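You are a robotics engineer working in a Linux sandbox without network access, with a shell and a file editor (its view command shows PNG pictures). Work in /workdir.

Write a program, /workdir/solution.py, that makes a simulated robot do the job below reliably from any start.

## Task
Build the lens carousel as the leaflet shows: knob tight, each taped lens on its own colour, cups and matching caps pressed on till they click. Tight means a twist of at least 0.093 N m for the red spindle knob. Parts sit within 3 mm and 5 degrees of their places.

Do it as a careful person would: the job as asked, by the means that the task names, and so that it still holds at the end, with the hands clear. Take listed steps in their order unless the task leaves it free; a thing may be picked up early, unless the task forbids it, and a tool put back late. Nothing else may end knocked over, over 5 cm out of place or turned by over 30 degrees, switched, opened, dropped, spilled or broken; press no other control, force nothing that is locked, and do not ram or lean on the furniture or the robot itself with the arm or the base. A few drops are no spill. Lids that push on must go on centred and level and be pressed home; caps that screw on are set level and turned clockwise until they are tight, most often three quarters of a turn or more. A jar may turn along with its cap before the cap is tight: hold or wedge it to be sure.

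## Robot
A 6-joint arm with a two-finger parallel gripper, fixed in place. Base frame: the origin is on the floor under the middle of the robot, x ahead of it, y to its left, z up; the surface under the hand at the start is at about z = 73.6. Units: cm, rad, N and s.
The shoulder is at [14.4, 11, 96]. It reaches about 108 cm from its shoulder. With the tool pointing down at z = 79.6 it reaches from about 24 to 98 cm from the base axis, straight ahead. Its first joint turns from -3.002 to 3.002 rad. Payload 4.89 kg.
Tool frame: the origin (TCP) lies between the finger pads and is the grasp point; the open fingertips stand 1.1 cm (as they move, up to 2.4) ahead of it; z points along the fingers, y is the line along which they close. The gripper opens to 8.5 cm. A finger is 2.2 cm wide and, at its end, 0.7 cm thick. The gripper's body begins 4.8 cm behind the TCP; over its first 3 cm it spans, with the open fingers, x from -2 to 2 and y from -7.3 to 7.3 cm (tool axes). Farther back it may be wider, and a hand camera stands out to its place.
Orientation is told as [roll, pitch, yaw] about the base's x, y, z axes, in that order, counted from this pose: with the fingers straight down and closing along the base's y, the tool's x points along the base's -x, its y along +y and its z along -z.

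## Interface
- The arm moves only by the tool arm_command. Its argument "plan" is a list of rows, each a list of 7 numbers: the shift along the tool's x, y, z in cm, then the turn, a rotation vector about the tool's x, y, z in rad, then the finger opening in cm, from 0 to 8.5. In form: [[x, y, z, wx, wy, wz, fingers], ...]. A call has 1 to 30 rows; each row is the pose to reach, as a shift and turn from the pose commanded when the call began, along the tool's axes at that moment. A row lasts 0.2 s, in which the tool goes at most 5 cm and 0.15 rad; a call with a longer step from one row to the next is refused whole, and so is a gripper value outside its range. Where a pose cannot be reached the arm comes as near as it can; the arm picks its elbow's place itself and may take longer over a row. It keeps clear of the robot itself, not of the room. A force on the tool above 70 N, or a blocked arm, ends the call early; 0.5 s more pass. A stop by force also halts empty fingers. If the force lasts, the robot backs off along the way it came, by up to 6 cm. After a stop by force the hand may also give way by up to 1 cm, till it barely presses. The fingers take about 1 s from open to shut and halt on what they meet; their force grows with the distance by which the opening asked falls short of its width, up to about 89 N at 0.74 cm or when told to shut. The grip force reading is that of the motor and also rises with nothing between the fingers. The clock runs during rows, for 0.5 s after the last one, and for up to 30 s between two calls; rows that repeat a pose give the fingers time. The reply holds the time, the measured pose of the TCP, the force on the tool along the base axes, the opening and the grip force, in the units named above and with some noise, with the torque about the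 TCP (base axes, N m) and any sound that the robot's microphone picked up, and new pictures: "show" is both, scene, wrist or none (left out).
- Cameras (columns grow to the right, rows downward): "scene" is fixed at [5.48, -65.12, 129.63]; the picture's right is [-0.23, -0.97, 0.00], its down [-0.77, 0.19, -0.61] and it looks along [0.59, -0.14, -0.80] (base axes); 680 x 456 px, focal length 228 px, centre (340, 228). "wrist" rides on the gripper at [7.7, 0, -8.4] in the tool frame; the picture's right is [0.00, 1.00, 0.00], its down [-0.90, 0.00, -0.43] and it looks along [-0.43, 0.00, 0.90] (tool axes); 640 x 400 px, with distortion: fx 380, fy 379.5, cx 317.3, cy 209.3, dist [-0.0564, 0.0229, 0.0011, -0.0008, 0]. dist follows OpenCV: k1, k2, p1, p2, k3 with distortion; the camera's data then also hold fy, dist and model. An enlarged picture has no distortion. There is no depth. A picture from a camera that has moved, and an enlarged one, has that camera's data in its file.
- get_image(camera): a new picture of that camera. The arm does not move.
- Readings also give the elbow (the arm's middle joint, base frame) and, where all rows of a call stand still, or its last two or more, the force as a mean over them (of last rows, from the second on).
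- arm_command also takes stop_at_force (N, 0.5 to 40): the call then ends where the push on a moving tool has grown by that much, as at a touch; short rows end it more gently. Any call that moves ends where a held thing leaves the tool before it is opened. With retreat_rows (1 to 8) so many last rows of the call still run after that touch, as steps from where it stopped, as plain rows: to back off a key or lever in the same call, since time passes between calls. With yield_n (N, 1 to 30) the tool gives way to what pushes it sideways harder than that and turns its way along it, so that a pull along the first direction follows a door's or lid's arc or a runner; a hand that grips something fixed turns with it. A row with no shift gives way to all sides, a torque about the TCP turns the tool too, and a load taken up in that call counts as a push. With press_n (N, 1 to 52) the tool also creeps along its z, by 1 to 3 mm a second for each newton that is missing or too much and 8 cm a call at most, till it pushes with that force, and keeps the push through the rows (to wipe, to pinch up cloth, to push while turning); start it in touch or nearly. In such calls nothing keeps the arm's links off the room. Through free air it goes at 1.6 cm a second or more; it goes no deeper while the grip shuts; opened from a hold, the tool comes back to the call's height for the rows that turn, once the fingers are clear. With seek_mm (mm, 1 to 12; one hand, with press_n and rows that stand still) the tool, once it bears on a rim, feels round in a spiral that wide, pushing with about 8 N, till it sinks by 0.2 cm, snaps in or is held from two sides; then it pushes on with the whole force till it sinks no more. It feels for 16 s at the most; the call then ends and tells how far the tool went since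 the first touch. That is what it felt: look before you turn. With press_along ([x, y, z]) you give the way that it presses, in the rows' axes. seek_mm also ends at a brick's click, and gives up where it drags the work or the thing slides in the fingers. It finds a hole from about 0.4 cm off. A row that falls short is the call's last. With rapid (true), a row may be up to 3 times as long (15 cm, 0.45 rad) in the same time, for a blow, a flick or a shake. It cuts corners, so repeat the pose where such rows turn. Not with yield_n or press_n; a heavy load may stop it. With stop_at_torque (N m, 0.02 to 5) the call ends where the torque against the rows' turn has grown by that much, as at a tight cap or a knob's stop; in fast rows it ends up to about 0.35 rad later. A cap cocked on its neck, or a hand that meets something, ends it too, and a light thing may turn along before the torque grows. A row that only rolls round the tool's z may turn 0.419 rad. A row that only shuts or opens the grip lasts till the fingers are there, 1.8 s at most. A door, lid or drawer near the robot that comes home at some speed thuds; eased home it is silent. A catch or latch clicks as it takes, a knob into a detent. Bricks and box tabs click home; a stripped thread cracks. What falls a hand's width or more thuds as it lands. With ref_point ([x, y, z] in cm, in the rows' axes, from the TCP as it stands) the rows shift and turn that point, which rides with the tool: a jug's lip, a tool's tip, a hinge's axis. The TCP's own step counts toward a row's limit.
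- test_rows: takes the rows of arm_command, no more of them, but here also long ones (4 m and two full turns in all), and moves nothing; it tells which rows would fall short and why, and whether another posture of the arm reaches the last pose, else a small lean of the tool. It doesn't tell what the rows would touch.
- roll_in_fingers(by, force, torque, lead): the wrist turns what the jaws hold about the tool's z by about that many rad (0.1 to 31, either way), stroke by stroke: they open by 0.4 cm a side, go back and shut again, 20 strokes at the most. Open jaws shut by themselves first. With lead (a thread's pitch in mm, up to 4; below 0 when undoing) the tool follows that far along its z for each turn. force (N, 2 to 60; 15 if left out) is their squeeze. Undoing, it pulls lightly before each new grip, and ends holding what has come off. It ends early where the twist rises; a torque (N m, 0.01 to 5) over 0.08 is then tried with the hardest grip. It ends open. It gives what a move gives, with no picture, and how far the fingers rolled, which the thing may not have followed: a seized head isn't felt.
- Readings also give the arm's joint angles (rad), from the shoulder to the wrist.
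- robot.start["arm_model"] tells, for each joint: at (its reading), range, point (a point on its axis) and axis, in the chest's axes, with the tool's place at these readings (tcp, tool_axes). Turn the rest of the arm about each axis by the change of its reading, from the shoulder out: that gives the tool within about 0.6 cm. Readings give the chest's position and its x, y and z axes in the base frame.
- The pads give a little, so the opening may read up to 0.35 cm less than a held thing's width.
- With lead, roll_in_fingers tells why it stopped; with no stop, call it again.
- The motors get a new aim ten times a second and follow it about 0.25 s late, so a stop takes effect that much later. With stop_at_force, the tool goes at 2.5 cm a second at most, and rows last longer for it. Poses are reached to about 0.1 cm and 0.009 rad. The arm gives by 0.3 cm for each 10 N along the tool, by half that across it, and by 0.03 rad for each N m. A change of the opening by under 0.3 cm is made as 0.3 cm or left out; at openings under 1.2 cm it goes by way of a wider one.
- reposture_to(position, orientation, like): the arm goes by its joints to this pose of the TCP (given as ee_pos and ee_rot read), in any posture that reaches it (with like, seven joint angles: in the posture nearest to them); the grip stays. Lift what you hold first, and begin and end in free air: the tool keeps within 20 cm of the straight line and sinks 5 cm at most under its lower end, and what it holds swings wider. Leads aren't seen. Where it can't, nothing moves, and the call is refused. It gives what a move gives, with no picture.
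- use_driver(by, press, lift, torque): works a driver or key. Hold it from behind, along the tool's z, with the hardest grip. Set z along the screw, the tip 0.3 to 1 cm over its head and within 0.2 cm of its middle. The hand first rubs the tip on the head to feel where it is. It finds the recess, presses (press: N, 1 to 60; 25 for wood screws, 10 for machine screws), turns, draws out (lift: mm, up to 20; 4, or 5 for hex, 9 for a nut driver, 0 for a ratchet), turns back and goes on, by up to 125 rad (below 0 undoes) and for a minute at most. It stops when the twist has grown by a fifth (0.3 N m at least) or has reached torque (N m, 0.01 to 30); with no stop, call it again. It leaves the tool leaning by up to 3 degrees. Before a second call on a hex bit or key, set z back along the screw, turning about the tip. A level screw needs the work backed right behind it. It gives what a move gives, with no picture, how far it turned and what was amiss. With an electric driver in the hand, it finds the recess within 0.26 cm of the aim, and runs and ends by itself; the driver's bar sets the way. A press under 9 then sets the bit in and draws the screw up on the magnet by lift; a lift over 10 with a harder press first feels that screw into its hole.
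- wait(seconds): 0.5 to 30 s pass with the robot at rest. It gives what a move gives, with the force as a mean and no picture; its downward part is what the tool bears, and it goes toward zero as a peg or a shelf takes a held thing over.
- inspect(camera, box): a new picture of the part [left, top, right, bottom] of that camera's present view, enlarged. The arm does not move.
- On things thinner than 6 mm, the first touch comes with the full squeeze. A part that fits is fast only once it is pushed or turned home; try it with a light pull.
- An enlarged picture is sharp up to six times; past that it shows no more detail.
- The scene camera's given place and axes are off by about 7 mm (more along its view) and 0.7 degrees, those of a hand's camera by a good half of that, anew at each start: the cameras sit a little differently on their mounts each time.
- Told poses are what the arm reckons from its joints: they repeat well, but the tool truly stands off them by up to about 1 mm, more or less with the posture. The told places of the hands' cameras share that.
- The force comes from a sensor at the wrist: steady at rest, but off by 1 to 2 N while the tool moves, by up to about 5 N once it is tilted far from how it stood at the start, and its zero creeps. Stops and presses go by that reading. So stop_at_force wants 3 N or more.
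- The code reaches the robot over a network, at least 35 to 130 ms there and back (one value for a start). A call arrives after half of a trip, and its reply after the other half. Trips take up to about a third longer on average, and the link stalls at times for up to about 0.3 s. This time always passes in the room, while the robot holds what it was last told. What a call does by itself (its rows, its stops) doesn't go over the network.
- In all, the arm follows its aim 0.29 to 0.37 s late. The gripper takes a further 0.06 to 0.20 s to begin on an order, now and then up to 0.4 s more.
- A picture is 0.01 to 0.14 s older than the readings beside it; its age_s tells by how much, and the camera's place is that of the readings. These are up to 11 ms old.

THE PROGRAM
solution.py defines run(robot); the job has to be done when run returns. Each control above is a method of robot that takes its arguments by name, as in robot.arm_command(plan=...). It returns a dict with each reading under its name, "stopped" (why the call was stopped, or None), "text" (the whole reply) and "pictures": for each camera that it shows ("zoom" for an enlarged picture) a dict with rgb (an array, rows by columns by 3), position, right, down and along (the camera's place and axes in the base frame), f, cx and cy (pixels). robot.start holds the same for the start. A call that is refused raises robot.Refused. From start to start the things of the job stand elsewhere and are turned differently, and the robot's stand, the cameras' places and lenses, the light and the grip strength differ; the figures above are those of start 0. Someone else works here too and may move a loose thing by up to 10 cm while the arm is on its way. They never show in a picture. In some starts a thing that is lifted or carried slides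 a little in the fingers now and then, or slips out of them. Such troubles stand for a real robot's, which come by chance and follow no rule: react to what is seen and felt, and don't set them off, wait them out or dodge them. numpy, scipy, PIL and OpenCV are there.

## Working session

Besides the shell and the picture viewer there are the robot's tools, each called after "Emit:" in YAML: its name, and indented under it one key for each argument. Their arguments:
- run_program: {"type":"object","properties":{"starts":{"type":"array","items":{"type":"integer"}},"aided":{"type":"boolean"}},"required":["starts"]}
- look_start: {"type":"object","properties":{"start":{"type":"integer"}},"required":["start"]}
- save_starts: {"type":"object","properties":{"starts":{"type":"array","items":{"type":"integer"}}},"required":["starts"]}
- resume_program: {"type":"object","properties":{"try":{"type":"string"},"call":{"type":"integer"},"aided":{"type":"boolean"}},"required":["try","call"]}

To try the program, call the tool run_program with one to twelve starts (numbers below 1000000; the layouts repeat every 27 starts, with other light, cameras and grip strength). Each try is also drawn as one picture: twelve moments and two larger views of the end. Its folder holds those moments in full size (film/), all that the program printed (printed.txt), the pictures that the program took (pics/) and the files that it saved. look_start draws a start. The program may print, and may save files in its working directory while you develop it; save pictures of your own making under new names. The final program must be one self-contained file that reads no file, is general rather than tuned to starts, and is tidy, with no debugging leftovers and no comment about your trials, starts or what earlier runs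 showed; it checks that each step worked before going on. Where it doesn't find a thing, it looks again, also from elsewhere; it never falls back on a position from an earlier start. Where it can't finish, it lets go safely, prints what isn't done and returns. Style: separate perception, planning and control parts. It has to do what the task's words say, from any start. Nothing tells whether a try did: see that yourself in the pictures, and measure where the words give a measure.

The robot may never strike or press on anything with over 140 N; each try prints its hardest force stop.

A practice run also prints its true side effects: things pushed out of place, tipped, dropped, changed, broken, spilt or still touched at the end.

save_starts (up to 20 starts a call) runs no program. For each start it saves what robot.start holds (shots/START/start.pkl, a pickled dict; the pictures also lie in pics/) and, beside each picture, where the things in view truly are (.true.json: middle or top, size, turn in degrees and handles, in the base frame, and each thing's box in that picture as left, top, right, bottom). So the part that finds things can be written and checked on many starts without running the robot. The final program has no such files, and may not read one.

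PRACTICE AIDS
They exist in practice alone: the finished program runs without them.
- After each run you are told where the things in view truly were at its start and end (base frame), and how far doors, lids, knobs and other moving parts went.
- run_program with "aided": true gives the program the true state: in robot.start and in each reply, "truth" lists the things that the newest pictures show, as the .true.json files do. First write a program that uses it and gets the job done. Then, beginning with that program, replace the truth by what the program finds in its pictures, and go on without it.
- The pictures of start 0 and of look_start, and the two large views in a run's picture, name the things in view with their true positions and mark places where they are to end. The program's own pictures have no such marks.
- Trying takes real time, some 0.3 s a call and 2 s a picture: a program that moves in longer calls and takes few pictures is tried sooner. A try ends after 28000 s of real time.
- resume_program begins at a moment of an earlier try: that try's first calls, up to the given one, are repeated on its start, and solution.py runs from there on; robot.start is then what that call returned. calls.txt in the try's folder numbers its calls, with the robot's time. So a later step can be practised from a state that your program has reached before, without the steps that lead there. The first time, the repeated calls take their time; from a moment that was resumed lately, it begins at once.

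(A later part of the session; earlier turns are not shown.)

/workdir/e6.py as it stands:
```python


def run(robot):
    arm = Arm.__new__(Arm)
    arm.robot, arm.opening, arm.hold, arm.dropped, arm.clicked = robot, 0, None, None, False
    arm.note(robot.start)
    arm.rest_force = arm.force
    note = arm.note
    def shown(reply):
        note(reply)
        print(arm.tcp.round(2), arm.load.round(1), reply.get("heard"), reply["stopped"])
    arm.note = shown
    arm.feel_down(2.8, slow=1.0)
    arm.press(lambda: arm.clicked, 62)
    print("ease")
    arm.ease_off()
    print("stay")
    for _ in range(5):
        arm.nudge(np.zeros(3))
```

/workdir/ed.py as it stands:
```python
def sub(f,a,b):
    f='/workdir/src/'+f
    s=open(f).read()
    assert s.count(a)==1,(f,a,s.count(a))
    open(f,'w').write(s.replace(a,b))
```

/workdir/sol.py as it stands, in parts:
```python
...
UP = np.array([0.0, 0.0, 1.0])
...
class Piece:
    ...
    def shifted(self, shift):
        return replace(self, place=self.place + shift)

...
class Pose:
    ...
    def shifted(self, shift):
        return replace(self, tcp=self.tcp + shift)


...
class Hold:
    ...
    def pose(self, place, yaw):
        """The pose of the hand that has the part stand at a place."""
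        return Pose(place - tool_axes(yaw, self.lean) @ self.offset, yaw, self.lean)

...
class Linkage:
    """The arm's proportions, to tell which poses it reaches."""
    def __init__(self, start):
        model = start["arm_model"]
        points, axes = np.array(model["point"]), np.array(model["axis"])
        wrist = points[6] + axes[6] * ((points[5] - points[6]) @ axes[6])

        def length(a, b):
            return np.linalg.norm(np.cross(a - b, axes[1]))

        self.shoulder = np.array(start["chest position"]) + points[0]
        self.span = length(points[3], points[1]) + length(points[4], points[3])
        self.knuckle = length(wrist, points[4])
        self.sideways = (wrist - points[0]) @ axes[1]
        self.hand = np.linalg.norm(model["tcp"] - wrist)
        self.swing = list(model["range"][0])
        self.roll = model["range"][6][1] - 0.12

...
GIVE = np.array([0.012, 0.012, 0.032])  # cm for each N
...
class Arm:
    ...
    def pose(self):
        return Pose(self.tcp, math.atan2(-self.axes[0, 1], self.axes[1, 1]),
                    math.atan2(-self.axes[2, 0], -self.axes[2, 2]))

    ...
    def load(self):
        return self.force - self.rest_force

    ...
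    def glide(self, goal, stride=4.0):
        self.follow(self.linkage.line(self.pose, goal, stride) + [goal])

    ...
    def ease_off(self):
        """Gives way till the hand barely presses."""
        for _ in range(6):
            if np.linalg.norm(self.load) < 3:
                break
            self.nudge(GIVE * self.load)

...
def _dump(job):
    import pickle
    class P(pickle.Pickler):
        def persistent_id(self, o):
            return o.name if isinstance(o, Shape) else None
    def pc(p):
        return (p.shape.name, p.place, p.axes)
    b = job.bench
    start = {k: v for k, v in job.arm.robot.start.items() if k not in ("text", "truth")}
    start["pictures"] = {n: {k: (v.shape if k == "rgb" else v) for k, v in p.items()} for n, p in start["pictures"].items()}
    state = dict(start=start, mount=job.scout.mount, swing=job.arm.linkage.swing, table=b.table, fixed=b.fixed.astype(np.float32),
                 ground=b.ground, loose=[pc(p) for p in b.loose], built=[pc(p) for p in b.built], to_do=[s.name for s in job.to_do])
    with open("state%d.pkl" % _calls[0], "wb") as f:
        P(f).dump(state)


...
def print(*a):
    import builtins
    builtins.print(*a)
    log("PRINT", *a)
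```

Emit:
resume_program:
  try: "041_start49"
  call: 809

```text
start 49: the program ran to its end; ended at 1473 s after 18 calls; force stops 1, the hardest at 81 N; side effects: none; picture: runs/044_start49/film.png
truly, at the start (base frame, cm): iron carousel foot middle [75.2, -35.4, 78.8], turned -129.0 degrees; nylon glide ring middle [63.5, -0.8, 75.2], turned -55.0 degrees; pegged wooden platter middle [84.9, -14.4, 76.5], turned 56.0 degrees; brass collar middle [62.8, -16.7, 75.0], turned -40.0 degrees; blue-taped lens middle [51.5, -47.6, 77.5], turned -67.0 degrees; green-taped lens middle [59.7, -67.8, 77.9], turned 164.0 degrees; yellow-taped lens middle [69.5, -53.1, 76.9], turned 165.0 degrees; white-taped lens middle [52.7, -62.0, 78.2], turned 153.0 degrees; red spindle knob middle [63.9, -43.2, 75.6], turned 60.0 degrees; grey lens cup middle [62.7, -29.7, 75.6], turned 82.0 degrees; blue-dotted cap middle [43.6, -72.6, 75.2], turned 6.0 degrees; grey lens cup middle [54.8, -22.2, 75.6], turned -11.0 degrees; green-dotted cap middle [40.7, -51.9, 75.2], turned -107.0 degrees; grey lens cup middle [55.9, -36.5, 75.6], turned 136.0 degrees; yellow-dotted cap middle [34.9, -59.0, 75.2], turned 125.0 degrees; grey lens cup middle [46.0, -35.1, 75.6], turned 51.0 degrees
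truly, at the end (base frame, cm): pegged wooden platter middle [75.4, -35.1, 79.3], turned 23.0 degrees; brass collar middle [75.4, -35.1, 81.6], turned -67.0 degrees; blue-taped lens middle [72.9, -41.3, 82.5], turned -132.0 degrees; green-taped lens middle [81.5, -37.6, 82.9], turned -170.0 degrees; yellow-taped lens middle [77.9, -29.0, 81.9], turned -124.0 degrees; white-taped lens middle [69.2, -32.7, 83.2], turned 176.0 degrees; red spindle knob middle [75.4, -35.2, 83.1], turned -12.0 degrees; grey lens cup middle [81.5, -37.7, 79.6], turned 81.0 degrees; blue-dotted cap middle [72.9, -41.3, 85.2], turned 22.0 degrees; grey lens cup middle [77.9, -29.0, 79.6], turned -35.0 degrees; green-dotted cap middle [81.5, -37.6, 86.0], turned -76.0 degrees; grey lens cup middle [69.3, -32.6, 79.6], turned 144.0 degrees; yellow-dotted cap middle [77.9, -29.0, 84.1], turned 164.0 degrees; grey lens cup middle [72.8, -41.2, 79.6], turned 60.0 degrees; white-dotted cap middle [69.3, -32.7, 86.7], turned 90.0 degrees; leaflet middle [81.7, -69.7, 87.8], turned -127.0 degrees
[ 72.46 -41.34  88.22] [ 0.7 -0.1  0.8] None stopped in row 12: the force on the tool changed by as much as was asked; the commanded pose now lies on the row's line, as far along as the tool got
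[ 72.46 -41.35  88.19] [ 0.3 -0.2  3.2] None None
[ 72.46 -41.37  88.17] [ 0.1 -0.   5.2] None None
[ 72.48 -41.39  88.16] [-0.1  0.2  7. ] None None
[ 72.5  -41.42  88.12] [-0.5  0.5 10.3] None None
[ 72.53 -41.44  88.11] [-0.9 -0.6 12.2] None None
[ 72.49 -41.46  88.08] [ 0.2  0.2 14.1] None None
[ 72.47 -41.4   87.95] [-0.3  0.1 14.8] snap None
ease
[ 72.49 -41.41  87.97] [-0.   1.   8.3] None None
[ 72.5  -41.35  88.03] [0.9 1.1 4.6] None None
[ 72.51 -41.33  88.05] [0.6 1.3 2.7] None None
[ 72.51 -41.4   88.02] [-4.7  0.9 25.2] None stopped in row 3: the force on the tool passed its limit at 81 N (the readings are from after the stop); the commanded pose is now the measured one
[ 72.42 -41.37  88.93] [-0.8 -0.5 -0.9] None None
stay
[ 72.42 -41.37  88.92] [-0.8 -0.7 -1. ] None None
[ 72.43 -41.36  88.93] [-0.8 -0.8 -1. ] None None
[ 72.43 -41.36  88.92] [-0.8 -0.7 -1. ] None None
[ 72.43 -41.36  88.92] [-0.8 -0.7 -1. ] None None
[ 72.42 -41.37  88.92] [-0.8 -0.7 -1. ] None None
```

```bash
cd /workdir && PYTHONPATH=. python3 - <<'EOF'
from ed import sub
sub('t_job.py', '''        arm.ease_off()
        arm.glide(pose.shifted(3.5 * UP), 1.0)
''', '''        arm.glide(arm.pose.shifted(GIVE * arm.load + 3.5 * UP), 0.7)
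''')
s=open('e6.py').read()
s=s.replace('''    arm.ease_off()
''','''    import pickle
    arm.linkage = Linkage(dict(robot.start, arm_model=MODEL))
    arm.glide(arm.pose.shifted(GIVE * arm.load + 3.5 * UP), 0.7)
''').replace("range(5)","range(1)")
import pickle
s+="\nMODEL = %r\n" % pickle.load(open('shots/22/start.pkl','rb'))['arm_model']
open('e7.py','w').write(s)
EOF
sh x.sh e7.py; python3 -c "import solution; print('ok')"
```

```text
ok
```

Emit:
resume_program:
  try: "041_start49"
  call: 809

```text
start 49: the program ran to its end; ended at 1464 s after 10 calls; force stops 0; side effects: none; picture: runs/045_start49/film.png
truly, at the start (base frame, cm): iron carousel foot middle [75.2, -35.4, 78.8], turned -129.0 degrees; nylon glide ring middle [63.5, -0.8, 75.2], turned -55.0 degrees; pegged wooden platter middle [84.9, -14.4, 76.5], turned 56.0 degrees; brass collar middle [62.8, -16.7, 75.0], turned -40.0 degrees; blue-taped lens middle [51.5, -47.6, 77.5], turned -67.0 degrees; green-taped lens middle [59.7, -67.8, 77.9], turned 164.0 degrees; yellow-taped lens middle [69.5, -53.1, 76.9], turned 165.0 degrees; white-taped lens middle [52.7, -62.0, 78.2], turned 153.0 degrees; red spindle knob middle [63.9, -43.2, 75.6], turned 60.0 degrees; grey lens cup middle [62.7, -29.7, 75.6], turned 82.0 degrees; blue-dotted cap middle [43.6, -72.6, 75.2], turned 6.0 degrees; grey lens cup middle [54.8, -22.2, 75.6], turned -11.0 degrees; green-dotted cap middle [40.7, -51.9, 75.2], turned -107.0 degrees; grey lens cup middle [55.9, -36.5, 75.6], turned 136.0 degrees; yellow-dotted cap middle [34.9, -59.0, 75.2], turned 125.0 degrees; grey lens cup middle [46.0, -35.1, 75.6], turned 51.0 degrees
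truly, at the end (base frame, cm): pegged wooden platter middle [75.3, -35.2, 79.3], turned 21.0 degrees; brass collar middle [75.3, -35.2, 81.6], turned -68.0 degrees; blue-taped lens middle [72.6, -41.3, 82.5], turned -116.0 degrees; green-taped lens middle [81.4, -38.0, 82.9], turned -171.0 degrees; yellow-taped lens middle [78.1, -29.2, 81.9], turned -124.0 degrees; white-taped lens middle [69.4, -32.6, 83.2], turned 177.0 degrees; red spindle knob middle [75.3, -35.3, 83.1], turned -12.0 degrees; grey lens cup middle [81.3, -37.9, 79.6], turned 79.0 degrees; blue-dotted cap middle [72.6, -41.3, 85.2], turned 38.0 degrees; grey lens cup middle [78.0, -29.2, 79.6], turned -37.0 degrees; green-dotted cap middle [81.4, -38.0, 86.0], turned -77.0 degrees; grey lens cup middle [69.3, -32.5, 79.6], turned 142.0 degrees; yellow-dotted cap middle [78.1, -29.2, 84.1], turned 164.0 degrees; grey lens cup middle [72.6, -41.2, 79.6], turned 58.0 degrees; white-dotted cap middle [69.4, -32.6, 86.7], turned 92.0 degrees; leaflet middle [81.7, -69.7, 87.8], turned -127.0 degrees
[ 72.46 -41.34  88.22] [ 0.7 -0.1  0.8] None stopped in row 12: the force on the tool changed by as much as was asked; the commanded pose now lies on the row's line, as far along as the tool got
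[ 72.46 -41.35  88.19] [ 0.3 -0.2  3.2] None None
[ 72.46 -41.37  88.17] [ 0.1 -0.   5.2] None None
[ 72.48 -41.39  88.16] [-0.1  0.2  7. ] None None
[ 72.5  -41.42  88.12] [-0.5  0.5 10.3] None None
[ 72.53 -41.44  88.11] [-0.9 -0.6 12.2] None None
[ 72.49 -41.46  88.08] [ 0.2  0.2 14.1] None None
[ 72.47 -41.4   87.95] [-0.3  0.1 14.8] snap None
ease
[ 72.47 -41.4   91.09] [-0.1  0.3 -0.4] None None
stay
[ 72.47 -41.4   91.07] [ 0.1 -0.2 -0.7] None None
```

```bash
cd /workdir && python3 final.py && cp solution.py final_v5.py && python3 -c "import solution; print('ok')" && diff final_v4.py final_v5.py; grep -n -i -E "open\(|pickle|truth|log\(\"|imwrite|start [0-9]" solution.py
```

```text
2234 lines; over 100: 0 over 110: 0 max 100
[]
ok
2167,2168c2167
<         arm.ease_off()
<         arm.glide(pose.shifted(3.5 * UP), 1.0)
---
>         arm.glide(arm.pose.shifted(GIVE * arm.load + 3.5 * UP), 0.7)
```

Emit:
run_program:
  starts: [54,61,62,65,66,67,68,69,70,71,72,77]

```text
start 54: the program ran to its end; ended at 1522 s after 890 calls; force stops 0; side effects: none; picture: runs/046_start54/film.png
truly, at the start (base frame, cm): iron carousel foot middle [41.5, -53.7, 77.8], turned -132.0 degrees; nylon glide ring middle [68.1, -30.3, 74.2], turned -127.0 degrees; pegged wooden platter middle [70.8, -53.5, 75.5], turned 128.0 degrees; brass collar middle [39.9, -38.6, 74.0], turned 173.0 degrees; blue-taped lens middle [32.2, -85.1, 76.5], turned 33.0 degrees; green-taped lens middle [25.8, -61.5, 76.9], turned -153.0 degrees; yellow-taped lens middle [52.8, -65.4, 75.9], turned -29.0 degrees; white-taped lens middle [21.3, -72.5, 77.2], turned 143.0 degrees; red spindle knob middle [48.8, -42.5, 74.6], turned 33.0 degrees; grey lens cup middle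 [59.3, -34.4, 74.6], turned 156.0 degrees; blue-dotted cap middle [22.9, -86.9, 74.2], turned 175.0 degrees; grey lens cup middle [32.0, -41.0, 74.6], turned 149.0 degrees; green-dotted cap middle [6.8, -60.8, 74.2], turned 35.0 degrees; grey lens cup middle [22.2, -51.0, 74.6], turned 72.0 degrees; yellow-dotted cap middle [6.9, -75.8, 74.2], turned -125.0 degrees; grey lens cup middle [14.3, -66.4, 74.6], turned -48.0 degrees
truly, at the end (base frame, cm): pegged wooden platter middle [41.5, -53.6, 78.3], turned 96.0 degrees; brass collar middle [41.5, -53.6, 80.6], turned 146.0 degrees; blue-taped lens middle [46.7, -57.8, 81.5], turned 68.0 degrees; green-taped lens middle [45.7, -48.6, 81.9], turned -151.0 degrees; yellow-taped lens middle [36.3, -49.4, 80.9], turned -35.0 degrees; white-taped lens middle [37.3, -58.8, 82.2], turned 148.0 degrees; red spindle knob middle [41.5, -53.7, 82.1], turned 72.0 degrees; grey lens cup middle [45.7, -48.5, 78.6], turned 65.0 degrees; blue-dotted cap middle [46.7, -57.8, 84.2], turned -160.0 degrees; grey lens cup middle [37.3, -58.8, 78.6], turned 132.0 degrees; green-dotted cap middle [45.7, -48.6, 85.0], turned 73.0 degrees; grey lens cup middle [36.4, -49.5, 78.6], turned 92.0 degrees; yellow-dotted cap middle [36.3, -49.4, 83.1], turned -97.0 degrees; grey lens cup middle [46.6, -57.8, 78.6], turned -29.0 degrees; white-dotted cap middle [37.3, -58.8, 85.7], turned 28.0 degrees
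Trying again: the collar slipped out of the fingers.
Trying again: the cup slipped out of the fingers.
The carousel is built.

start 61: the program ran to its end; ended at 1426 s after 793 calls; force stops 0; side effects: none; picture: runs/046_start61/film.png
truly, at the start (base frame, cm): iron carousel foot middle [55.8, -51.0, 78.8], turned -44.0 degrees; nylon glide ring middle [55.5, -27.6, 75.2], turned 159.0 degrees; pegged wooden platter middle [76.3, -36.3, 76.5], turned 105.0 degrees; brass collar middle [65.4, -20.8, 75.0], turned -91.0 degrees; blue-taped lens middle [19.5, -43.5, 77.5], turned 27.0 degrees; green-taped lens middle [21.7, -56.3, 77.9], turned -133.0 degrees; yellow-taped lens middle [39.1, -55.9, 77.0], turned -175.0 degrees; white-taped lens middle [15.4, -81.0, 78.3], turned -101.0 degrees; red spindle knob middle [44.9, -22.2, 75.6], turned -16.0 degrees; grey lens cup middle [37.7, -29.6, 75.7], turned -79.0 degrees; blue-dotted cap middle [36.8, -68.8, 75.2], turned 139.0 degrees; grey lens cup middle [43.3, -41.0, 75.7], turned 58.0 degrees; green-dotted cap middle [14.3, -62.2, 75.2], turned 35.0 degrees; grey lens cup middle [28.8, -40.7, 75.7], turned -3.0 degrees; yellow-dotted cap middle [14.8, -51.3, 75.2], turned -157.0 degrees; grey lens cup middle [47.6, -62.9, 75.7], turned 95.0 degrees
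truly, at the end (base frame, cm): pegged wooden platter middle [55.8, -50.9, 79.3], turned 81.0 degrees; brass collar middle [55.8, -50.9, 81.6], turned -124.0 degrees; blue-taped lens middle [59.8, -56.2, 82.5], turned 62.0 degrees; green-taped lens middle [61.2, -47.0, 82.9], turned -60.0 degrees; yellow-taped lens middle [51.9, -45.5, 82.0], turned -161.0 degrees; white-taped lens middle [50.5, -54.8, 83.3], turned -105.0 degrees; red spindle knob middle [55.9, -50.9, 83.1], turned -30.0 degrees; grey lens cup middle [61.2, -47.0, 79.7], turned -21.0 degrees; blue-dotted cap middle [59.8, -56.2, 85.2], turned 159.0 degrees; grey lens cup middle [51.9, -45.6, 79.7], turned 69.0 degrees; green-dotted cap middle [61.2, -47.0, 86.0], turned 76.0 degrees; grey lens cup middle [59.8, -56.2, 79.7], turned 57.0 degrees; yellow-dotted cap middle [51.9, -45.5, 84.1], turned -114.0 degrees; grey lens cup middle [50.5, -54.8, 79.7], turned 87.0 degrees; white-dotted cap middle [50.5, -54.8, 86.7], turned 172.0 degrees; leaflet middle [55.6, -81.9, 87.9], turned -137.0 degrees
The carousel is built.

start 62: the program ran to its end; ended at 1601 s after 861 calls; force stops 0; side effects: none; picture: runs/046_start62/film.png
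truly, at the start (base frame, cm): iron carousel foot middle [48.1, -60.6, 78.9], turned 125.0 degrees; nylon glide ring middle [67.0, -30.3, 75.3], turned 59.0 degrees; pegged wooden platter middle [70.8, -55.5, 76.6], turned -146.0 degrees; brass collar middle [35.2, -55.4, 75.1], turned 136.0 degrees; blue-taped lens middle [4.3, -68.6, 77.6], turned -53.0 degrees; green-taped lens middle [19.9, -95.8, 78.0], turned -37.0 degrees; yellow-taped lens middle [39.1, -72.9, 77.1], turned -95.0 degrees; white-taped lens middle [29.3, -86.4, 78.4], turned -9.0 degrees; red spindle knob middle [62.1, -42.7, 75.7], turned -9.0 degrees; grey lens cup middle [52.5, -38.1, 75.8], turned 149.0 degrees; blue-dotted cap middle [14.1, -85.3, 75.3], turned 11.0 degrees; grey lens cup middle [43.1, -41.2, 75.8], turned 71.0 degrees; green-dotted cap middle [17.9, -70.1, 75.3], turned -147.0 degrees; grey lens cup middle [28.3, -65.6, 75.8], turned -2.0 degrees; yellow-dotted cap middle [23.4, -77.3, 75.3], turned -73.0 degrees; grey lens cup middle [21.1, -55.8, 75.8], turned 57.0 degrees
truly, at the end (base frame, cm): pegged wooden platter middle [48.1, -60.6, 79.4], turned 175.0 degrees; brass collar middle [48.1, -60.6, 81.7], turned 91.0 degrees; blue-taped lens middle [53.1, -56.3, 82.7], turned -86.0 degrees; green-taped lens middle [43.8, -55.5, 83.1], turned -22.0 degrees; yellow-taped lens middle [43.0, -64.9, 82.1], turned -17.0 degrees; white-taped lens middle [52.3, -65.7, 83.4], turned 9.0 degrees; red spindle knob middle [48.1, -60.6, 83.2], turned -41.0 degrees; grey lens cup middle [43.8, -55.6, 79.8], turned 131.0 degrees; blue-dotted cap middle [53.1, -56.3, 85.4], turned 45.0 degrees; grey lens cup middle [52.3, -65.7, 79.8], turned 71.0 degrees; green-dotted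 cap middle [43.8, -55.5, 86.2], turned -77.0 degrees; grey lens cup middle [43.0, -64.9, 79.8], turned -22.0 degrees; yellow-dotted cap middle [43.0, -64.9, 84.3], turned -58.0 degrees; grey lens cup middle [53.1, -56.4, 79.8], turned 48.0 degrees; white-dotted cap middle [52.3, -65.7, 86.9], turned -176.0 degrees
Trying again: the glide ring is not where it was.
Trying again: the green-dotted cap slipped out of the fingers.
The carousel is built.

start 65: the program ran to its end; ended at 1453 s after 802 calls; force stops 0; side effects: none; picture: runs/046_start65/film.png
truly, at the start (base frame, cm): iron carousel foot middle [70.2, -33.1, 79.0], turned -125.0 degrees; nylon glide ring middle [68.9, -1.6, 75.4], turned 69.0 degrees; pegged wooden platter middle [93.3, -22.7, 76.7], turned -129.0 degrees; brass collar middle [75.5, -10.9, 75.2], turned -119.0 degrees; blue-taped lens middle [54.9, -33.8, 77.7], turned 53.0 degrees; green-taped lens middle [49.8, -53.1, 78.1], turned 41.0 degrees; yellow-taped lens middle [66.8, -54.9, 77.2], turned -5.0 degrees; white-taped lens middle [58.5, -47.6, 78.5], turned -77.0 degrees; red spindle knob middle [79.5, -2.2, 75.8], turned -130.0 degrees; grey lens cup middle [85.1, -42.0, 75.9], turned 111.0 degrees; blue-dotted cap middle [52.6, -71.3, 75.4], turned 152.0 degrees; grey lens cup middle [48.1, -28.1, 75.9], turned 77.0 degrees; green-dotted cap middle [42.3, -40.3, 75.4], turned -36.0 degrees; grey lens cup middle [55.6, -18.1, 75.9], turned 19.0 degrees; yellow-dotted cap middle [51.1, -42.4, 75.4], turned -128.0 degrees; grey lens cup middle [56.4, -60.0, 75.9], turned -1.0 degrees
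truly, at the end (base frame, cm): pegged wooden platter middle [70.2, -33.1, 79.5], turned -144.0 degrees; brass collar middle [70.2, -33.1, 81.8], turned -141.0 degrees; blue-taped lens middle [71.3, -26.6, 82.8], turned -8.0 degrees; green-taped lens middle [63.7, -32.0, 83.2], turned 61.0 degrees; yellow-taped lens middle [69.1, -39.7, 82.2], turned -49.0 degrees; white-taped lens middle [76.7, -34.2, 83.5], turned -60.0 degrees; red spindle knob middle [70.2, -33.0, 83.3], turned -157.0 degrees; grey lens cup middle [76.7, -34.1, 79.9], turned 131.0 degrees; blue-dotted cap middle [71.3, -26.6, 85.5], turned -174.0 degrees; grey lens cup middle [63.7, -32.0, 79.9], turned 91.0 degrees; green-dotted cap middle [63.7, -32.0, 86.3], turned -9.0 degrees; grey lens cup middle [69.1, -39.6, 79.9], turned -5.0 degrees; yellow-dotted cap middle [69.1, -39.7, 84.4], turned -127.0 degrees; grey lens cup middle [71.2, -26.6, 79.9], turned 2.0 degrees; white-dotted cap middle [76.7, -34.1, 87.0], turned -38.0 degrees
Trying again: the glide ring is not where it was.
The carousel is built.

start 66: the program ran to its end; ended at 627 s after 319 calls; force stops 0; side effects: none; picture: runs/046_start66/film.png
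truly, at the start (base frame, cm): iron carousel foot middle [64.7, -57.8, 79.0], turned -145.0 degrees; nylon glide ring middle [72.7, -19.5, 75.4], turned -67.0 degrees; pegged wooden platter middle [79.0, -38.5, 76.7], turned 153.0 degrees; brass collar middle [63.2, -28.1, 75.2], turned -155.0 degrees; blue-taped lens middle [50.2, -68.3, 77.7], turned -85.0 degrees; green-taped lens middle [31.6, -60.8, 78.1], turned -139.0 degrees; yellow-taped lens middle [43.2, -58.4, 77.2], turned -115.0 degrees; white-taped lens middle [38.8, -80.3, 78.5], turned 117.0 degrees; red spindle knob middle [61.7, -17.0, 75.8], turned 68.0 degrees; grey lens cup middle [55.7, -24.1, 75.9], turned 63.0 degrees; blue-dotted cap middle [31.6, -75.1, 75.4], turned 108.0 degrees; grey lens cup middle [49.0, -41.6, 75.9], turned -146.0 degrees; green-dotted cap middle [21.1, -67.9, 75.4], turned 72.0 degrees; grey lens cup middle [38.6, -48.3, 75.9], turned 48.0 degrees; yellow-dotted cap middle [58.4, -46.2, 75.4], turned 137.0 degrees; grey lens cup middle [25.0, -54.2, 75.9], turned -155.0 degrees
truly, at the end (base frame, cm): iron carousel foot middle [64.7, -57.8, 79.0], turned -145.0 degrees; nylon glide ring middle [64.7, -57.8, 77.0], turned -97.0 degrees; pegged wooden platter middle [79.0, -38.5, 76.7], turned 153.0 degrees; brass collar middle [63.2, -28.1, 75.2], turned -155.0 degrees; blue-taped lens middle [50.2, -68.3, 77.7], turned -85.0 degrees; green-taped lens middle [31.6, -60.8, 78.1], turned -139.0 degrees; yellow-taped lens middle [43.2, -58.4, 77.2], turned -115.0 degrees; white-taped lens middle [38.8, -80.3, 78.5], turned 117.0 degrees; red spindle knob middle [61.7, -17.0, 75.8], turned 68.0 degrees; grey lens cup middle [55.7, -24.1, 75.9], turned 63.0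 degrees; blue-dotted cap middle [31.6, -75.1, 75.4], turned 108.0 degrees; grey lens cup middle [49.0, -41.6, 75.9], turned -146.0 degrees; green-dotted cap middle [21.1, -67.9, 75.4], turned 72.0 degrees; grey lens cup middle [38.6, -48.3, 75.9], turned 48.0 degrees; yellow-dotted cap middle [58.4, -46.2, 75.4], turned 137.0 degrees; grey lens cup middle [25.0, -54.2, 75.9], turned -155.0 degrees
Trying again: the white-dotted cap was taken for the yellow-dotted cap.
Trying again: the white-dotted cap is not where it was.
Trying again: the white-dotted cap is not where it was.
Trying again: the white-dotted cap is not where it was.
Trying again: the white-dotted cap is not where it was.
Trying again: the white-dotted cap is not where it was.
Trying again: the yellow-dotted cap was taken for the white-dotted cap.
Trying again: the white-dotted cap was taken for the yellow-dotted cap.
Trying again: the white-dotted cap is not where it was.
Stopped, as the white-dotted cap is not where it was. Not done: platter, collar, knob, cup, cup, cup, cup, white-taped lens, yellow-taped lens, green-taped lens, blue-taped lens, white-dotted cap, yellow-dotted cap, green-dotted cap, blue-dotted cap.

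start 67: the program ran to its end; ended at 1702 s after 914 calls; force stops 0; side effects: none; picture: runs/046_start67/film.png
truly, at the start (base frame, cm): iron carousel foot middle [68.3, -52.0, 78.1], turned -51.0 degrees; nylon glide ring middle [72.4, -12.5, 74.5], turned 127.0 degrees; pegged wooden platter middle [81.4, -29.7, 75.8], turned -143.0 degrees; brass collar middle [49.8, -30.0, 74.3], turned -113.0 degrees; blue-taped lens middle [50.6, -46.8, 76.8], turned -21.0 degrees; green-taped lens middle [40.4, -58.3, 77.2], turned -172.0 degrees; yellow-taped lens middle [29.3, -43.8, 76.2], turned 7.0 degrees; white-taped lens middle [38.5, -74.0, 77.5], turned -38.0 degrees; red spindle knob middle [57.3, -24.9, 74.9], turned -100.0 degrees; grey lens cup middle [58.5, -36.7, 74.9], turned -22.0 degrees; blue-dotted cap middle [29.2, -74.8, 74.5], turned 134.0 degrees; grey lens cup middle [61.4, -12.6, 74.9], turned -140.0 degrees; green-dotted cap middle [18.7, -68.1, 74.5], turned 62.0 degrees; grey lens cup middle [40.6, -32.9, 74.9], turned -54.0 degrees; yellow-dotted cap middle [19.4, -51.4, 74.5], turned 129.0 degrees; grey lens cup middle [25.0, -56.4, 74.9], turned 137.0 degrees
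truly, at the end (base frame, cm): pegged wooden platter middle [67.8, -52.9, 78.6], turned 168.0 degrees; brass collar middle [67.8, -52.9, 80.9], turned -111.0 degrees; blue-taped lens middle [73.3, -49.3, 81.8], turned 60.0 degrees; green-taped lens middle [64.2, -47.4, 82.2], turned -152.0 degrees; yellow-taped lens middle [62.2, -56.4, 81.2], turned 78.0 degrees; white-taped lens middle [71.4, -58.5, 82.5], turned -14.0 degrees; red spindle knob middle [67.8, -52.9, 82.4], turned -105.0 degrees; grey lens cup middle [71.4, -58.5, 78.9], turned -56.0 degrees; blue-dotted cap middle [73.3, -49.3, 84.5], turned 171.0 degrees; grey lens cup middle [64.2, -47.4, 78.9], turned -158.0 degrees; green-dotted cap middle [64.2, -47.4, 85.3], turned 100.0 degrees; grey lens cup middle [62.2, -56.5, 78.9], turned -3.0 degrees; yellow-dotted cap middle [62.2, -56.4, 83.4], turned -159.0 degrees; grey lens cup middle [73.3, -49.4, 78.9], turned -104.0 degrees; white-dotted cap middle [71.4, -58.5, 86.0], turned 72.0 degrees
Trying again: the glide ring is not where it was.
Trying again: the platter did not go in.
Trying again: the cup slipped out of the fingers.
The carousel is built.

start 68: the program ran to its end; ended at 1456 s after 788 calls; force stops 0; side effects: none; picture: runs/046_start68/film.png
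truly, at the start (base frame, cm): iron carousel foot middle [63.3, -43.8, 77.4], turned -128.0 degrees; nylon glide ring middle [63.9, -4.4, 73.8], turned -44.0 degrees; pegged wooden platter middle [79.4, -21.2, 75.1], turned -29.0 degrees; brass collar middle [65.1, -31.0, 73.6], turned -92.0 degrees; blue-taped lens middle [37.8, -54.6, 76.1], turned -55.0 degrees; green-taped lens middle [43.2, -77.3, 76.5], turned 0.0 degrees; yellow-taped lens middle [57.6, -57.4, 75.6], turned 46.0 degrees; white-taped lens middle [79.9, -46.0, 76.9], turned 55.0 degrees; red spindle knob middle [74.9, -37.0, 74.2], turned -113.0 degrees; grey lens cup middle [55.7, -29.8, 74.3], turned 75.0 degrees; blue-dotted cap middle [51.0, -66.0, 73.8], turned -88.0 degrees; grey lens cup middle [49.8, -50.7, 74.3], turned -40.0 degrees; green-dotted cap middle [33.9, -64.3, 73.8], turned 168.0 degrees; grey lens cup middle [47.6, -36.1, 74.3], turned -155.0 degrees; yellow-dotted cap middle [54.7, -75.4, 73.8], turned 147.0 degrees; grey lens cup middle [28.9, -74.2, 74.3], turned 5.0 degrees
truly, at the end (base frame, cm): pegged wooden platter middle [63.3, -43.8, 77.9], turned -55.0 degrees; brass collar middle [63.3, -43.8, 80.2], turned -43.0 degrees; blue-taped lens middle [56.8, -42.6, 81.1], turned 0.0 degrees; green-taped lens middle [62.3, -50.4, 81.5], turned 23.0 degrees; yellow-taped lens middle [69.9, -45.0, 80.6], turned 87.0 degrees; white-taped lens middle [64.4, -37.3, 81.9], turned 45.0 degrees; red spindle knob middle [63.3, -43.8, 81.7], turned 177.0 degrees; grey lens cup middle [69.8, -45.0, 78.3], turned 72.0 degrees; blue-dotted cap middle [56.8, -42.6, 83.9], turned -73.0 degrees; grey lens cup middle [64.5, -37.3, 78.3], turned -95.0 degrees; green-dotted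 cap middle [62.3, -50.4, 84.7], turned -166.0 degrees; grey lens cup middle [62.2, -50.3, 78.3], turned 133.0 degrees; yellow-dotted cap middle [69.9, -45.0, 82.8], turned 170.0 degrees; grey lens cup middle [56.8, -42.7, 78.3], turned 37.0 degrees; white-dotted cap middle [64.4, -37.3, 85.4], turned 135.0 degrees
Trying again: the cup is not where it was.
The carousel is built.

start 69: the program ran to its end; ended at 1577 s after 892 calls; force stops 0; side effects: none; picture: runs/046_start69/film.png
truly, at the start (base frame, cm): iron carousel foot middle [67.3, -50.6, 78.1], turned -140.0 degrees; nylon glide ring middle [74.9, -17.5, 74.5], turned -117.0 degrees; pegged wooden platter middle [88.0, -31.9, 75.8], turned -50.0 degrees; brass collar middle [46.6, -36.5, 74.3], turned 129.0 degrees; blue-taped lens middle [49.9, -77.3, 76.8], turned 76.0 degrees; green-taped lens middle [44.4, -61.9, 77.2], turned -170.0 degrees; yellow-taped lens middle [51.5, -46.6, 76.3], turned 138.0 degrees; white-taped lens middle [37.2, -82.3, 77.6], turned 153.0 degrees; red spindle knob middle [65.2, -21.5, 74.9], turned 97.0 degrees; grey lens cup middle [67.5, -30.2, 75.0], turned -118.0 degrees; blue-dotted cap middle [36.9, -68.3, 74.5], turned -121.0 degrees; grey lens cup middle [56.8, -36.3, 75.0], turned -59.0 degrees; green-dotted cap middle [29.3, -65.5, 74.5], turned -41.0 degrees; grey lens cup middle [43.2, -43.3, 75.0], turned 46.0 degrees; yellow-dotted cap middle [32.3, -74.6, 74.5], turned -110.0 degrees; grey lens cup middle [37.8, -53.0, 75.0], turned 37.0 degrees
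truly, at the end (base frame, cm): pegged wooden platter middle [67.4, -50.6, 78.6], turned -119.0 degrees; brass collar middle [67.4, -50.6, 80.9], turned 132.0 degrees; blue-taped lens middle [65.6, -44.2, 81.8], turned 81.0 degrees; green-taped lens middle [61.0, -52.4, 82.2], turned -138.0 degrees; yellow-taped lens middle [69.3, -57.0, 81.3], turned 123.0 degrees; white-taped lens middle [73.8, -48.8, 82.6], turned -164.0 degrees; red spindle knob middle [67.4, -50.6, 82.4], turned 70.0 degrees; grey lens cup middle [69.3, -57.0, 79.0], turned -135.0 degrees; blue-dotted cap middle [65.6, -44.2, 84.6], turned -92.0 degrees; grey lens cup middle [73.8, -48.8, 79.0], turned -39.0 degrees; green-dotted cap middle [61.0, -52.4, 85.4], turned -22.0 degrees; grey lens cup middle [61.1, -52.5, 79.0], turned 85.0 degrees; yellow-dotted cap middle [69.3, -57.0, 83.5], turned -94.0 degrees; grey lens cup middle [65.6, -44.3, 79.0], turned -39.0 degrees; white-dotted cap middle [73.8, -48.8, 86.1], turned 113.0 degrees
Trying again: the platter is not where it was.
Trying again: the collar slipped out of the fingers.
Trying again: the cup slipped out of the fingers.
The carousel is built.

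start 70: the program ran to its end; ended at 1443 s after 866 calls; force stops 0; side effects: none; picture: runs/046_start70/film.png
truly, at the start (base frame, cm): iron carousel foot middle [60.1, -51.5, 77.2], turned -133.0 degrees; nylon glide ring middle [71.8, -21.3, 73.6], turned -175.0 degrees; pegged wooden platter middle [82.4, -37.1, 74.9], turned 154.0 degrees; brass collar middle [64.9, -25.5, 73.4], turned 144.0 degrees; blue-taped lens middle [72.9, -59.7, 75.9], turned 105.0 degrees; green-taped lens middle [26.5, -72.2, 76.3], turned -140.0 degrees; yellow-taped lens middle [65.9, -72.1, 75.3], turned 139.0 degrees; white-taped lens middle [45.5, -76.7, 76.6], turned -4.0 degrees; red spindle knob middle [58.1, -20.8, 74.0], turned 146.0 degrees; grey lens cup middle [56.2, -29.4, 74.0], turned -41.0 degrees; blue-dotted cap middle [53.5, -66.0, 73.6], turned 105.0 degrees; grey lens cup middle [46.4, -40.1, 74.0], turned 40.0 degrees; green-dotted cap middle [33.5, -57.6, 73.6], turned -156.0 degrees; grey lens cup middle [41.1, -49.3, 74.0], turned 103.0 degrees; yellow-dotted cap middle [44.0, -95.6, 73.6], turned 121.0 degrees; grey lens cup middle [32.3, -79.2, 74.0], turned -64.0 degrees
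truly, at the end (base frame, cm): pegged wooden platter middle [60.0, -51.6, 77.7], turned 135.0 degrees; brass collar middle [60.0, -51.5, 80.0], turned 124.0 degrees; blue-taped lens middle [66.6, -51.6, 80.9], turned 149.0 degrees; green-taped lens middle [60.0, -45.0, 81.3], turned -109.0 degrees; yellow-taped lens middle [53.3, -51.6, 80.4], turned 132.0 degrees; white-taped lens middle [60.1, -58.2, 81.7], turned 10.0 degrees; red spindle knob middle [60.0, -51.5, 81.5], turned 133.0 degrees; grey lens cup middle [60.0, -45.0, 78.1], turned -51.0 degrees; blue-dotted cap middle [66.6, -51.6, 83.6], turned 21.0 degrees; grey lens cup middle [60.1, -58.2, 78.1], turned 44.0 degrees; green-dotted cap middle [60.0, -45.0, 84.4], turned -132.0 degrees; grey lens cup middle [53.4, -51.6, 78.1], turned 126.0 degrees; yellow-dotted cap middle [53.3, -51.6, 82.5], turned -69.0 degrees; grey lens cup middle [66.6, -51.5, 78.1], turned -24.0 degrees; white-dotted cap middle [60.1, -58.2, 85.1], turned 28.0 degrees
The carousel is built.

start 71: the program ran to its end; ended at 1533 s after 830 calls; force stops 0; side effects: none; picture: runs/046_start71/film.png
truly, at the start (base frame, cm): iron carousel foot middle [68.4, -47.2, 78.7], turned -44.0 degrees; nylon glide ring middle [59.9, -8.0, 75.1], turned 11.0 degrees; pegged wooden platter middle [77.7, -16.6, 76.4], turned -48.0 degrees; brass collar middle [63.9, -29.2, 74.9], turned 159.0 degrees; blue-taped lens middle [50.5, -32.2, 77.4], turned 13.0 degrees; green-taped lens middle [36.1, -78.6, 77.8], turned -3.0 degrees; yellow-taped lens middle [42.7, -58.4, 76.9], turned 49.0 degrees; white-taped lens middle [56.5, -68.0, 78.2], turned 159.0 degrees; red spindle knob middle [56.2, -25.9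, 75.5], turned -165.0 degrees; grey lens cup middle [54.1, -16.9, 75.6], turned 32.0 degrees; blue-dotted cap middle [47.2, -73.4, 75.1], turned 86.0 degrees; grey lens cup middle [59.2, -38.3, 75.6], turned 48.0 degrees; green-dotted cap middle [43.4, -45.1, 75.1], turned 75.0 degrees; grey lens cup middle [55.4, -53.6, 75.6], turned 89.0 degrees; yellow-dotted cap middle [29.4, -60.1, 75.1], turned -145.0 degrees; grey lens cup middle [27.2, -49.0, 75.6], turned -163.0 degrees
truly, at the end (base frame, cm): pegged wooden platter middle [68.4, -47.2, 79.2], turned -79.0 degrees; brass collar middle [68.4, -47.2, 81.5], turned 141.0 degrees; blue-taped lens middle [63.0, -43.5, 82.4], turned 28.0 degrees; green-taped lens middle [64.8, -52.7, 82.8], turned -3.0 degrees; yellow-taped lens middle [74.0, -50.8, 81.9], turned 70.0 degrees; white-taped lens middle [72.2, -41.7, 83.2], turned -179.0 degrees; red spindle knob middle [68.4, -47.2, 83.0], turned -128.0 degrees; grey lens cup middle [73.9, -50.8, 79.6], turned 23.0 degrees; blue-dotted cap middle [63.0, -43.5, 85.2], turned 109.0 degrees; grey lens cup middle [64.8, -52.7, 79.6], turned 12.0 degrees; green-dotted cap middle [64.8, -52.7, 86.0], turned 83.0 degrees; grey lens cup middle [72.1, -41.7, 79.6], turned -4.0 degrees; yellow-dotted cap middle [74.0, -50.8, 84.1], turned -103.0 degrees; grey lens cup middle [62.9, -43.5, 79.6], turned -125.0 degrees; white-dotted cap middle [72.2, -41.7, 86.7], turned 174.0 degrees
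Trying again: the glide ring is not where it was.
The carousel is built.

start 72: the program ran to its end; ended at 1280 s after 714 calls; force stops 0; side effects: none; picture: runs/046_start72/film.png
truly, at the start (base frame, cm): iron carousel foot middle [44.4, -59.9, 78.8], turned -146.0 degrees; nylon glide ring middle [63.2, -27.7, 75.2], turned 32.0 degrees; pegged wooden platter middle [70.7, -47.0, 76.5], turned -160.0 degrees; brass collar middle [49.6, -46.5, 75.0], turned -100.0 degrees; blue-taped lens middle [9.9, -60.5, 77.5], turned -168.0 degrees; green-taped lens middle [27.7, -88.9, 77.9], turned 78.0 degrees; yellow-taped lens middle [39.2, -78.9, 77.0], turned 17.0 degrees; white-taped lens middle [50.3, -72.0, 78.3], turned -85.0 degrees; red spindle knob middle [56.8, -65.1, 75.6], turned -138.0 degrees; grey lens cup middle [50.5, -36.4, 75.7], turned 71.0 degrees; blue-dotted cap middle [16.6, -82.8, 75.2], turned 73.0 degrees; grey lens cup middle [39.3, -48.4, 75.7], turned -51.0 degrees; green-dotted cap middle [12.3, -74.4, 75.2], turned -75.0 degrees; grey lens cup middle [21.4, -53.4, 75.7], turned 29.0 degrees; yellow-dotted cap middle [0.7, -67.5, 75.2], turned -96.0 degrees; grey lens cup middle [23.7, -70.9, 75.7], turned -143.0 degrees
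truly, at the end (base frame, cm): pegged wooden platter middle [34.9, -62.5, 79.3], turned 139.0 degrees; blue-taped lens middle [41.6, -62.0, 82.5], turned -69.0 degrees; green-taped lens middle [34.5, -56.0, 82.9], turned 91.0 degrees; yellow-taped lens middle [28.3, -63.0, 82.0], turned 86.0 degrees; white-taped lens middle [35.5, -69.2, 83.3], turned -95.0 degrees; red spindle knob middle [34.9, -62.5, 83.1], turned -171.0 degrees; grey lens cup middle [41.5, -62.0, 79.7], turned 87.0 degrees; blue-dotted cap middle [41.6, -62.0, 85.2], turned 97.0 degrees; grey lens cup middle [28.3, -63.0, 79.7], turned -3.0 degrees; green-dotted cap middle [34.5, -56.0, 86.1], turned -52.0 degrees; grey lens cup middle [34.4, -55.9, 79.7], turned 29.0 degrees; yellow-dotted cap middle [28.3, -63.0, 84.2], turned -72.0 degrees; grey lens cup middle [35.4, -69.1, 79.7], turned -98.0 degrees; white-dotted cap middle [35.5, -69.2, 86.8], turned 57.0 degrees
The carousel is built.

start 77: the program ran to its end; ended at 1454 s after 815 calls; force stops 0; side effects: none; picture: runs/046_start77/film.png
truly, at the start (base frame, cm): iron carousel foot middle [79.6, -54.4, 78.2], turned -38.0 degrees; nylon glide ring middle [77.6, -23.4, 74.6], turned -128.0 degrees; pegged wooden platter middle [91.0, -32.9, 75.9], turned -129.0 degrees; brass collar middle [59.8, -38.2, 74.4], turned -84.0 degrees; blue-taped lens middle [50.1, -89.1, 76.9], turned 142.0 degrees; green-taped lens middle [47.0, -60.5, 77.3], turned -152.0 degrees; yellow-taped lens middle [46.9, -74.6, 76.3], turned 36.0 degrees; white-taped lens middle [54.4, -49.7, 77.6], turned 82.0 degrees; red spindle knob middle [71.7, -27.3, 75.0], turned -68.0 degrees; grey lens cup middle [64.5, -29.3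, 75.0], turned 44.0 degrees; blue-dotted cap middle [68.8, -71.7, 74.6], turned -105.0 degrees; grey lens cup middle [70.8, -40.9, 75.0], turned -51.0 degrees; green-dotted cap middle [61.1, -60.6, 74.6], turned 160.0 degrees; grey lens cup middle [65.1, -48.2, 75.0], turned 153.0 degrees; yellow-dotted cap middle [54.5, -70.3, 74.6], turned 178.0 degrees; grey lens cup middle [40.8, -51.8, 75.0], turned 180.0 degrees
truly, at the end (base frame, cm): pegged wooden platter middle [77.3, -52.7, 78.7], turned -149.0 degrees; brass collar middle [77.3, -52.7, 81.0], turned -91.0 degrees; blue-taped lens middle [78.9, -46.4, 81.9], turned 135.0 degrees; green-taped lens middle [70.8, -51.1, 82.3], turned -136.0 degrees; yellow-taped lens middle [75.6, -59.2, 81.4], turned 2.0 degrees; white-taped lens middle [83.7, -54.4, 82.7], turned 99.0 degrees; red spindle knob middle [77.3, -52.7, 82.5], turned -85.0 degrees; grey lens cup middle [70.9, -51.1, 79.1], turned 30.0 degrees; blue-dotted cap middle [78.9, -46.4, 84.6], turned -88.0 degrees; grey lens cup middle [75.7, -59.1, 79.1], turned -79.0 degrees; green-dotted cap middle [70.8, -51.1, 85.4], turned 169.0 degrees; grey lens cup middle [83.7, -54.4, 79.1], turned 158.0 degrees; yellow-dotted cap middle [75.6, -59.2, 83.5], turned -168.0 degrees; grey lens cup middle [79.0, -46.3, 79.1], turned -176.0 degrees; white-dotted cap middle [83.7, -54.4, 86.1], turned 10.0 degrees
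The carousel is built.
```

```bash
cd /workdir && cat src/d_detect.py && grep -n "def paint_samples" -B22 -A42 src/c_view.py | head -5; ls runs/046_start66/pics | grep png | tr '\n' ' '
```

```text
HUES = {"red": (2, 22), "wood": (22, 20), "brass": (45, 26), "yellow": (52, 24),
        "green": (135, 55), "blue": (218, 42)}
TINTS = {"white": (0, 0, 0), "yellow": (0.45, 0.35, -0.8), "green": (-0.4, 0.8, -0.4),
         "blue": (-0.7, 0, 0.7)}


def surroundings(view, piece):
    """Brightness of what lies round a piece."""
    around = piece.to_base((piece.shape.radius + 1.2) * heading(all_round(32)))
    pixels = view.pixels(around)
    values = sample(view.rgb, pixels[None])[0].max(1)[view.shows(pixels)]
    return np.percentile(values, 60) / 255 + 0.01 if len(values) else 0.5


def likeness(rgb, colour, backdrop):
    """From 0 to 1, how much each sample looks like the named colour."""
    rgb = rgb.astype(np.float32) / 255
    hue, saturation, value = cv2.cvtColor(rgb[None], cv2.COLOR_RGB2HSV)[0].T
    vivid = saturation * value / (value + 0.12)
    if colour in HUES:
        middle, width = HUES[colour]
        off = abs((hue - middle + 180) % 360 - 180)
        washed_out = 0.8 * ramp(rgb[:, :2].min(1), 0.93, 0.98) * (colour in ("yellow", "brass"))
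        return np.maximum(ramp(off, width, 0.6 * width) * ramp(vivid, 0.1, 0.24), washed_out)
    low, high = {"white": (0.7, 1.05), "grey": (1.6, 1.15), "black": (1.5, 0.6)}[colour]
    return ramp(vivid, 0.34, 0.2) * ramp(value / backdrop, low, high)


def paint_samples(view, piece, radius, z, others=()):
    points = radius * heading(all_round(37)) + z * UP
    points = piece.to_base(points[~piece.shape.hides(points, piece.to_own(view.eye))])
    points = points[unhidden(view, points, others)]
    return sample(view.rgb, view.pixels(points)[None])[0] if len(points) > 3 else None


def paint_score(view, piece, others=()):
    """From 0 to 1, how well the colours in the picture suit the piece."""
    backdrop = surroundings(view, piece)
    scores = []
    for radius, z, colour in piece.shape.paint:
        rgb = paint_samples(view, piece, radius, z, others)
        if rgb is None:
            scores.append(0.6)
        elif radius > piece.shape.radius and z > 1 and colour != "black":
            tape = np.sort(likeness(rgb, colour, 0.45 * backdrop))[len(rgb) // 2:]
            scores.append(0.4 + 0.6 * tape.mean())
        else:
            scores.append(likeness(rgb, colour, backdrop).mean())
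    return (min(scores) + np.mean(scores)) / 2


def examine(view, piece, reach, others=()):
    """The piece's best place nearby, scored by edges and colours, and the share that shows."""
    found, share = slide_to_fit(view, piece, reach, 0.1, others)
    if share > 0:
        found.score *= 0.25 + 0.75 * paint_score(view, found, others)
    return found, share


def spot(view, shapes, level, cell=0.14):
    """Likely places of upright shapes on a level, from circles in the picture laid flat."""
    corners = view.rays(grid([0, view.size[0]], [0, view.size[1]]))
    ground = view.eye + corners * (view.eye[2] - level) / np.maximum(-corners[:, 2:], 0.55)
    low, high = np.minimum(ground.min(0), view.eye), np.maximum(ground.max(0), view.eye)
    xs, ys = np.arange(low[0], high[0], cell), np.arange(low[1], high[1], cell)
    plane = np.stack(np.meshgrid(xs, ys, [level]), -1)[:, :, 0]
    fields, found = {}, []

    def circles(radius, z):
        if z not in fields:
            pixels = view.pixels(plane + z * UP)
            valid = view.shows(pixels)
            fields[z] = edge_field(sample(view.tones, pixels), 0.8, valid) * valid[..., None]
        x, y = np.meshgrid(*2 * [steps(radius + 2 * cell, cell)])
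        band = np.exp(-((np.hypot(x, y) - radius) / (0.7 * cell)) ** 2)
        band = band / band.sum() * np.exp(2j * np.arctan2(y, x))
        return sum(cv2.filter2D(fields[z][..., k], -1, part, borderType=cv2.BORDER_CONSTANT)
                   for k, part in enumerate((band.real, band.imag)))

    for shape in shapes:
        votes = np.mean([circles(*key) for key in shape.keys], axis=0)
        rows, cols = np.nonzero((votes == cv2.dilate(votes, np.ones((13, 13)))) & (votes > 0.13))
        for best in np.argsort(-votes[rows, cols])[:8]:
            piece, share = examine(view, Piece(shape, plane[rows[best], cols[best]]), 0.4)
            if share > 0.5 and piece.score > 0.18:
                found.append(piece)
    return found


def weigh(views, piece, reach=0.2, others=()):
    """A piece's score and place over all the views that show it."""
    near = [view for view in views if view.shows(view.pixels(piece.middle))]
    sightings = [examine(view, piece, reach, others) for view in near]
    sightings = [(found, share ** 2) for found, share in sightings]
    total = sum(weight for _, weight in sightings)
    if total < 0.25:
        return replace(piece, score=0.0)
    return replace(piece, place=sum(found.place * weight for found, weight in sightings) / total,
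                   score=sum(found.score * weight for found, weight in sightings) / (total + 0.15))


def is_missing(view, piece, others):
    """Whether the view ought to show the piece, and doesn't."""
    found, share = slide_to_fit(view, piece, 0.25, 0.08, others)
    return share > 0.22 and found.score < 0.22


def overlap(piece, other):
    return apart(piece.place, other.place) < 0.9 * (piece.shape.radius + other.shape.radius)


def neighbours(piece, others, gap):
    return [other for other in others if other is not piece
            and apart(other.middle, piece.middle) < piece.shape.radius + other.shape.radius + gap]


def choose(candidates, wanted, least=0.24):
    """The best candidates that do not overlap, no more of a shape than are wanted."""
    def merit(piece):
        return (piece.score - least / 2) * sum(radius for radius, _ in piece.shape.keys) ** 0.4

    wanted, chosen = list(wanted), []
    for piece in sorted(candidates, key=merit, reverse=True):
        free = not any(overlap(piece, other) for other in chosen)
        if free and piece.score > least and piece.shape in wanted:
            chosen.append(piece)
            wanted.remove(piece.shape)
    return chosen


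def best_first(pieces):
    return sorted(pieces, key=lambda piece: -piece.score)


def distinct(candidates, gap=0.4):
    kept = []
    for piece in best_first(candidates):
        if not any(p.shape is piece.shape and apart(p.middle, piece.middle) < gap for p in kept):
            kept.append(piece)
    return kept


000_scene.png 000_wrist.png 018_wrist.png 020_wrist.png 021_zoom.png 024_zoom.png 026_zoom.png 028_zoom.png 031_zoom.png 033_zoom.png 036_zoom.png 038_zoom.png 042_wrist.png 044_wrist.png 047_wrist.png 049_wrist.png 052_wrist.png 054_wrist.png 057_wrist.png 059_wrist.png 062_wrist.png 064_wrist.png 067_wrist.png 069_wrist.png 072_wrist.png 074_wrist.png 077_wrist.png 079_wrist.png 082_wrist.png 084_wrist.png 087_wrist.png 089_wrist.png 092_wrist.png 094_wrist.png 097_wrist.png 099_wrist.png 101_wrist.png 104_wrist.png 106_wrist.png 109_wrist.png 111_wrist.png 113_wrist.png 116_wrist.png 118_wrist.png 120_wrist.png 123_wrist.png 125_wrist.png 127_wrist.png 130_wrist.png 133_wrist.png 135_wrist.png 137_wrist.png 139_wrist.png 141_wrist.png 143_wrist.png 145_wrist.png 148_wrist.png 150_zoom.png 152_wrist.png 153_zoom.png 157_zoom.png 163_zoom.png 166_zoom.png 168_zoom.png 170_zoom.png 185_zoom.png 187_wrist.png 189_wrist.png 190_zoom.png 195_wrist.png 197_wrist.png 198_zoom.png 202_wrist.png 204_wrist.png 208_wrist.png 210_zoom.png 212_zoom.png 214_zoom.png 217_wrist.png 219_wrist.png 220_zoom.png 223_zoom.png 227_wrist.png 230_wrist.png 233_wrist.png 235_zoom.png 237_zoom.png 240_zoom.png 242_wrist.png 245_wrist.png 246_zoom.png 250_wrist.png 252_wrist.png 255_wrist.png 258_zoom.png 260_zoom.png 262_zoom.png 265_wrist.png 267_wrist.png 268_zoom.png 271_zoom.png 275_wrist.png 277_wrist.png 281_wrist.png 283_zoom.png 285_zoom.png 287_zoom.png 290_wrist.png 292_wrist.png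 293_zoom.png 297_wrist.png 299_wrist.png 303_wrist.png 305_zoom.png 307_zoom.png 309_zoom.png 311_wrist.png 314_wrist.png 315_zoom.png 318_zoom.png 322_wrist.png 324_wrist.png 325_zoom.png 330_wrist.png 332_wrist.png 333_zoom.png 337_wrist.png 339_wrist.png 342_wrist.png 345_zoom.png 347_zoom.png 349_zoom.png 351_wrist.png 353_wrist.png 354_zoom.png 357_zoom.png 
```

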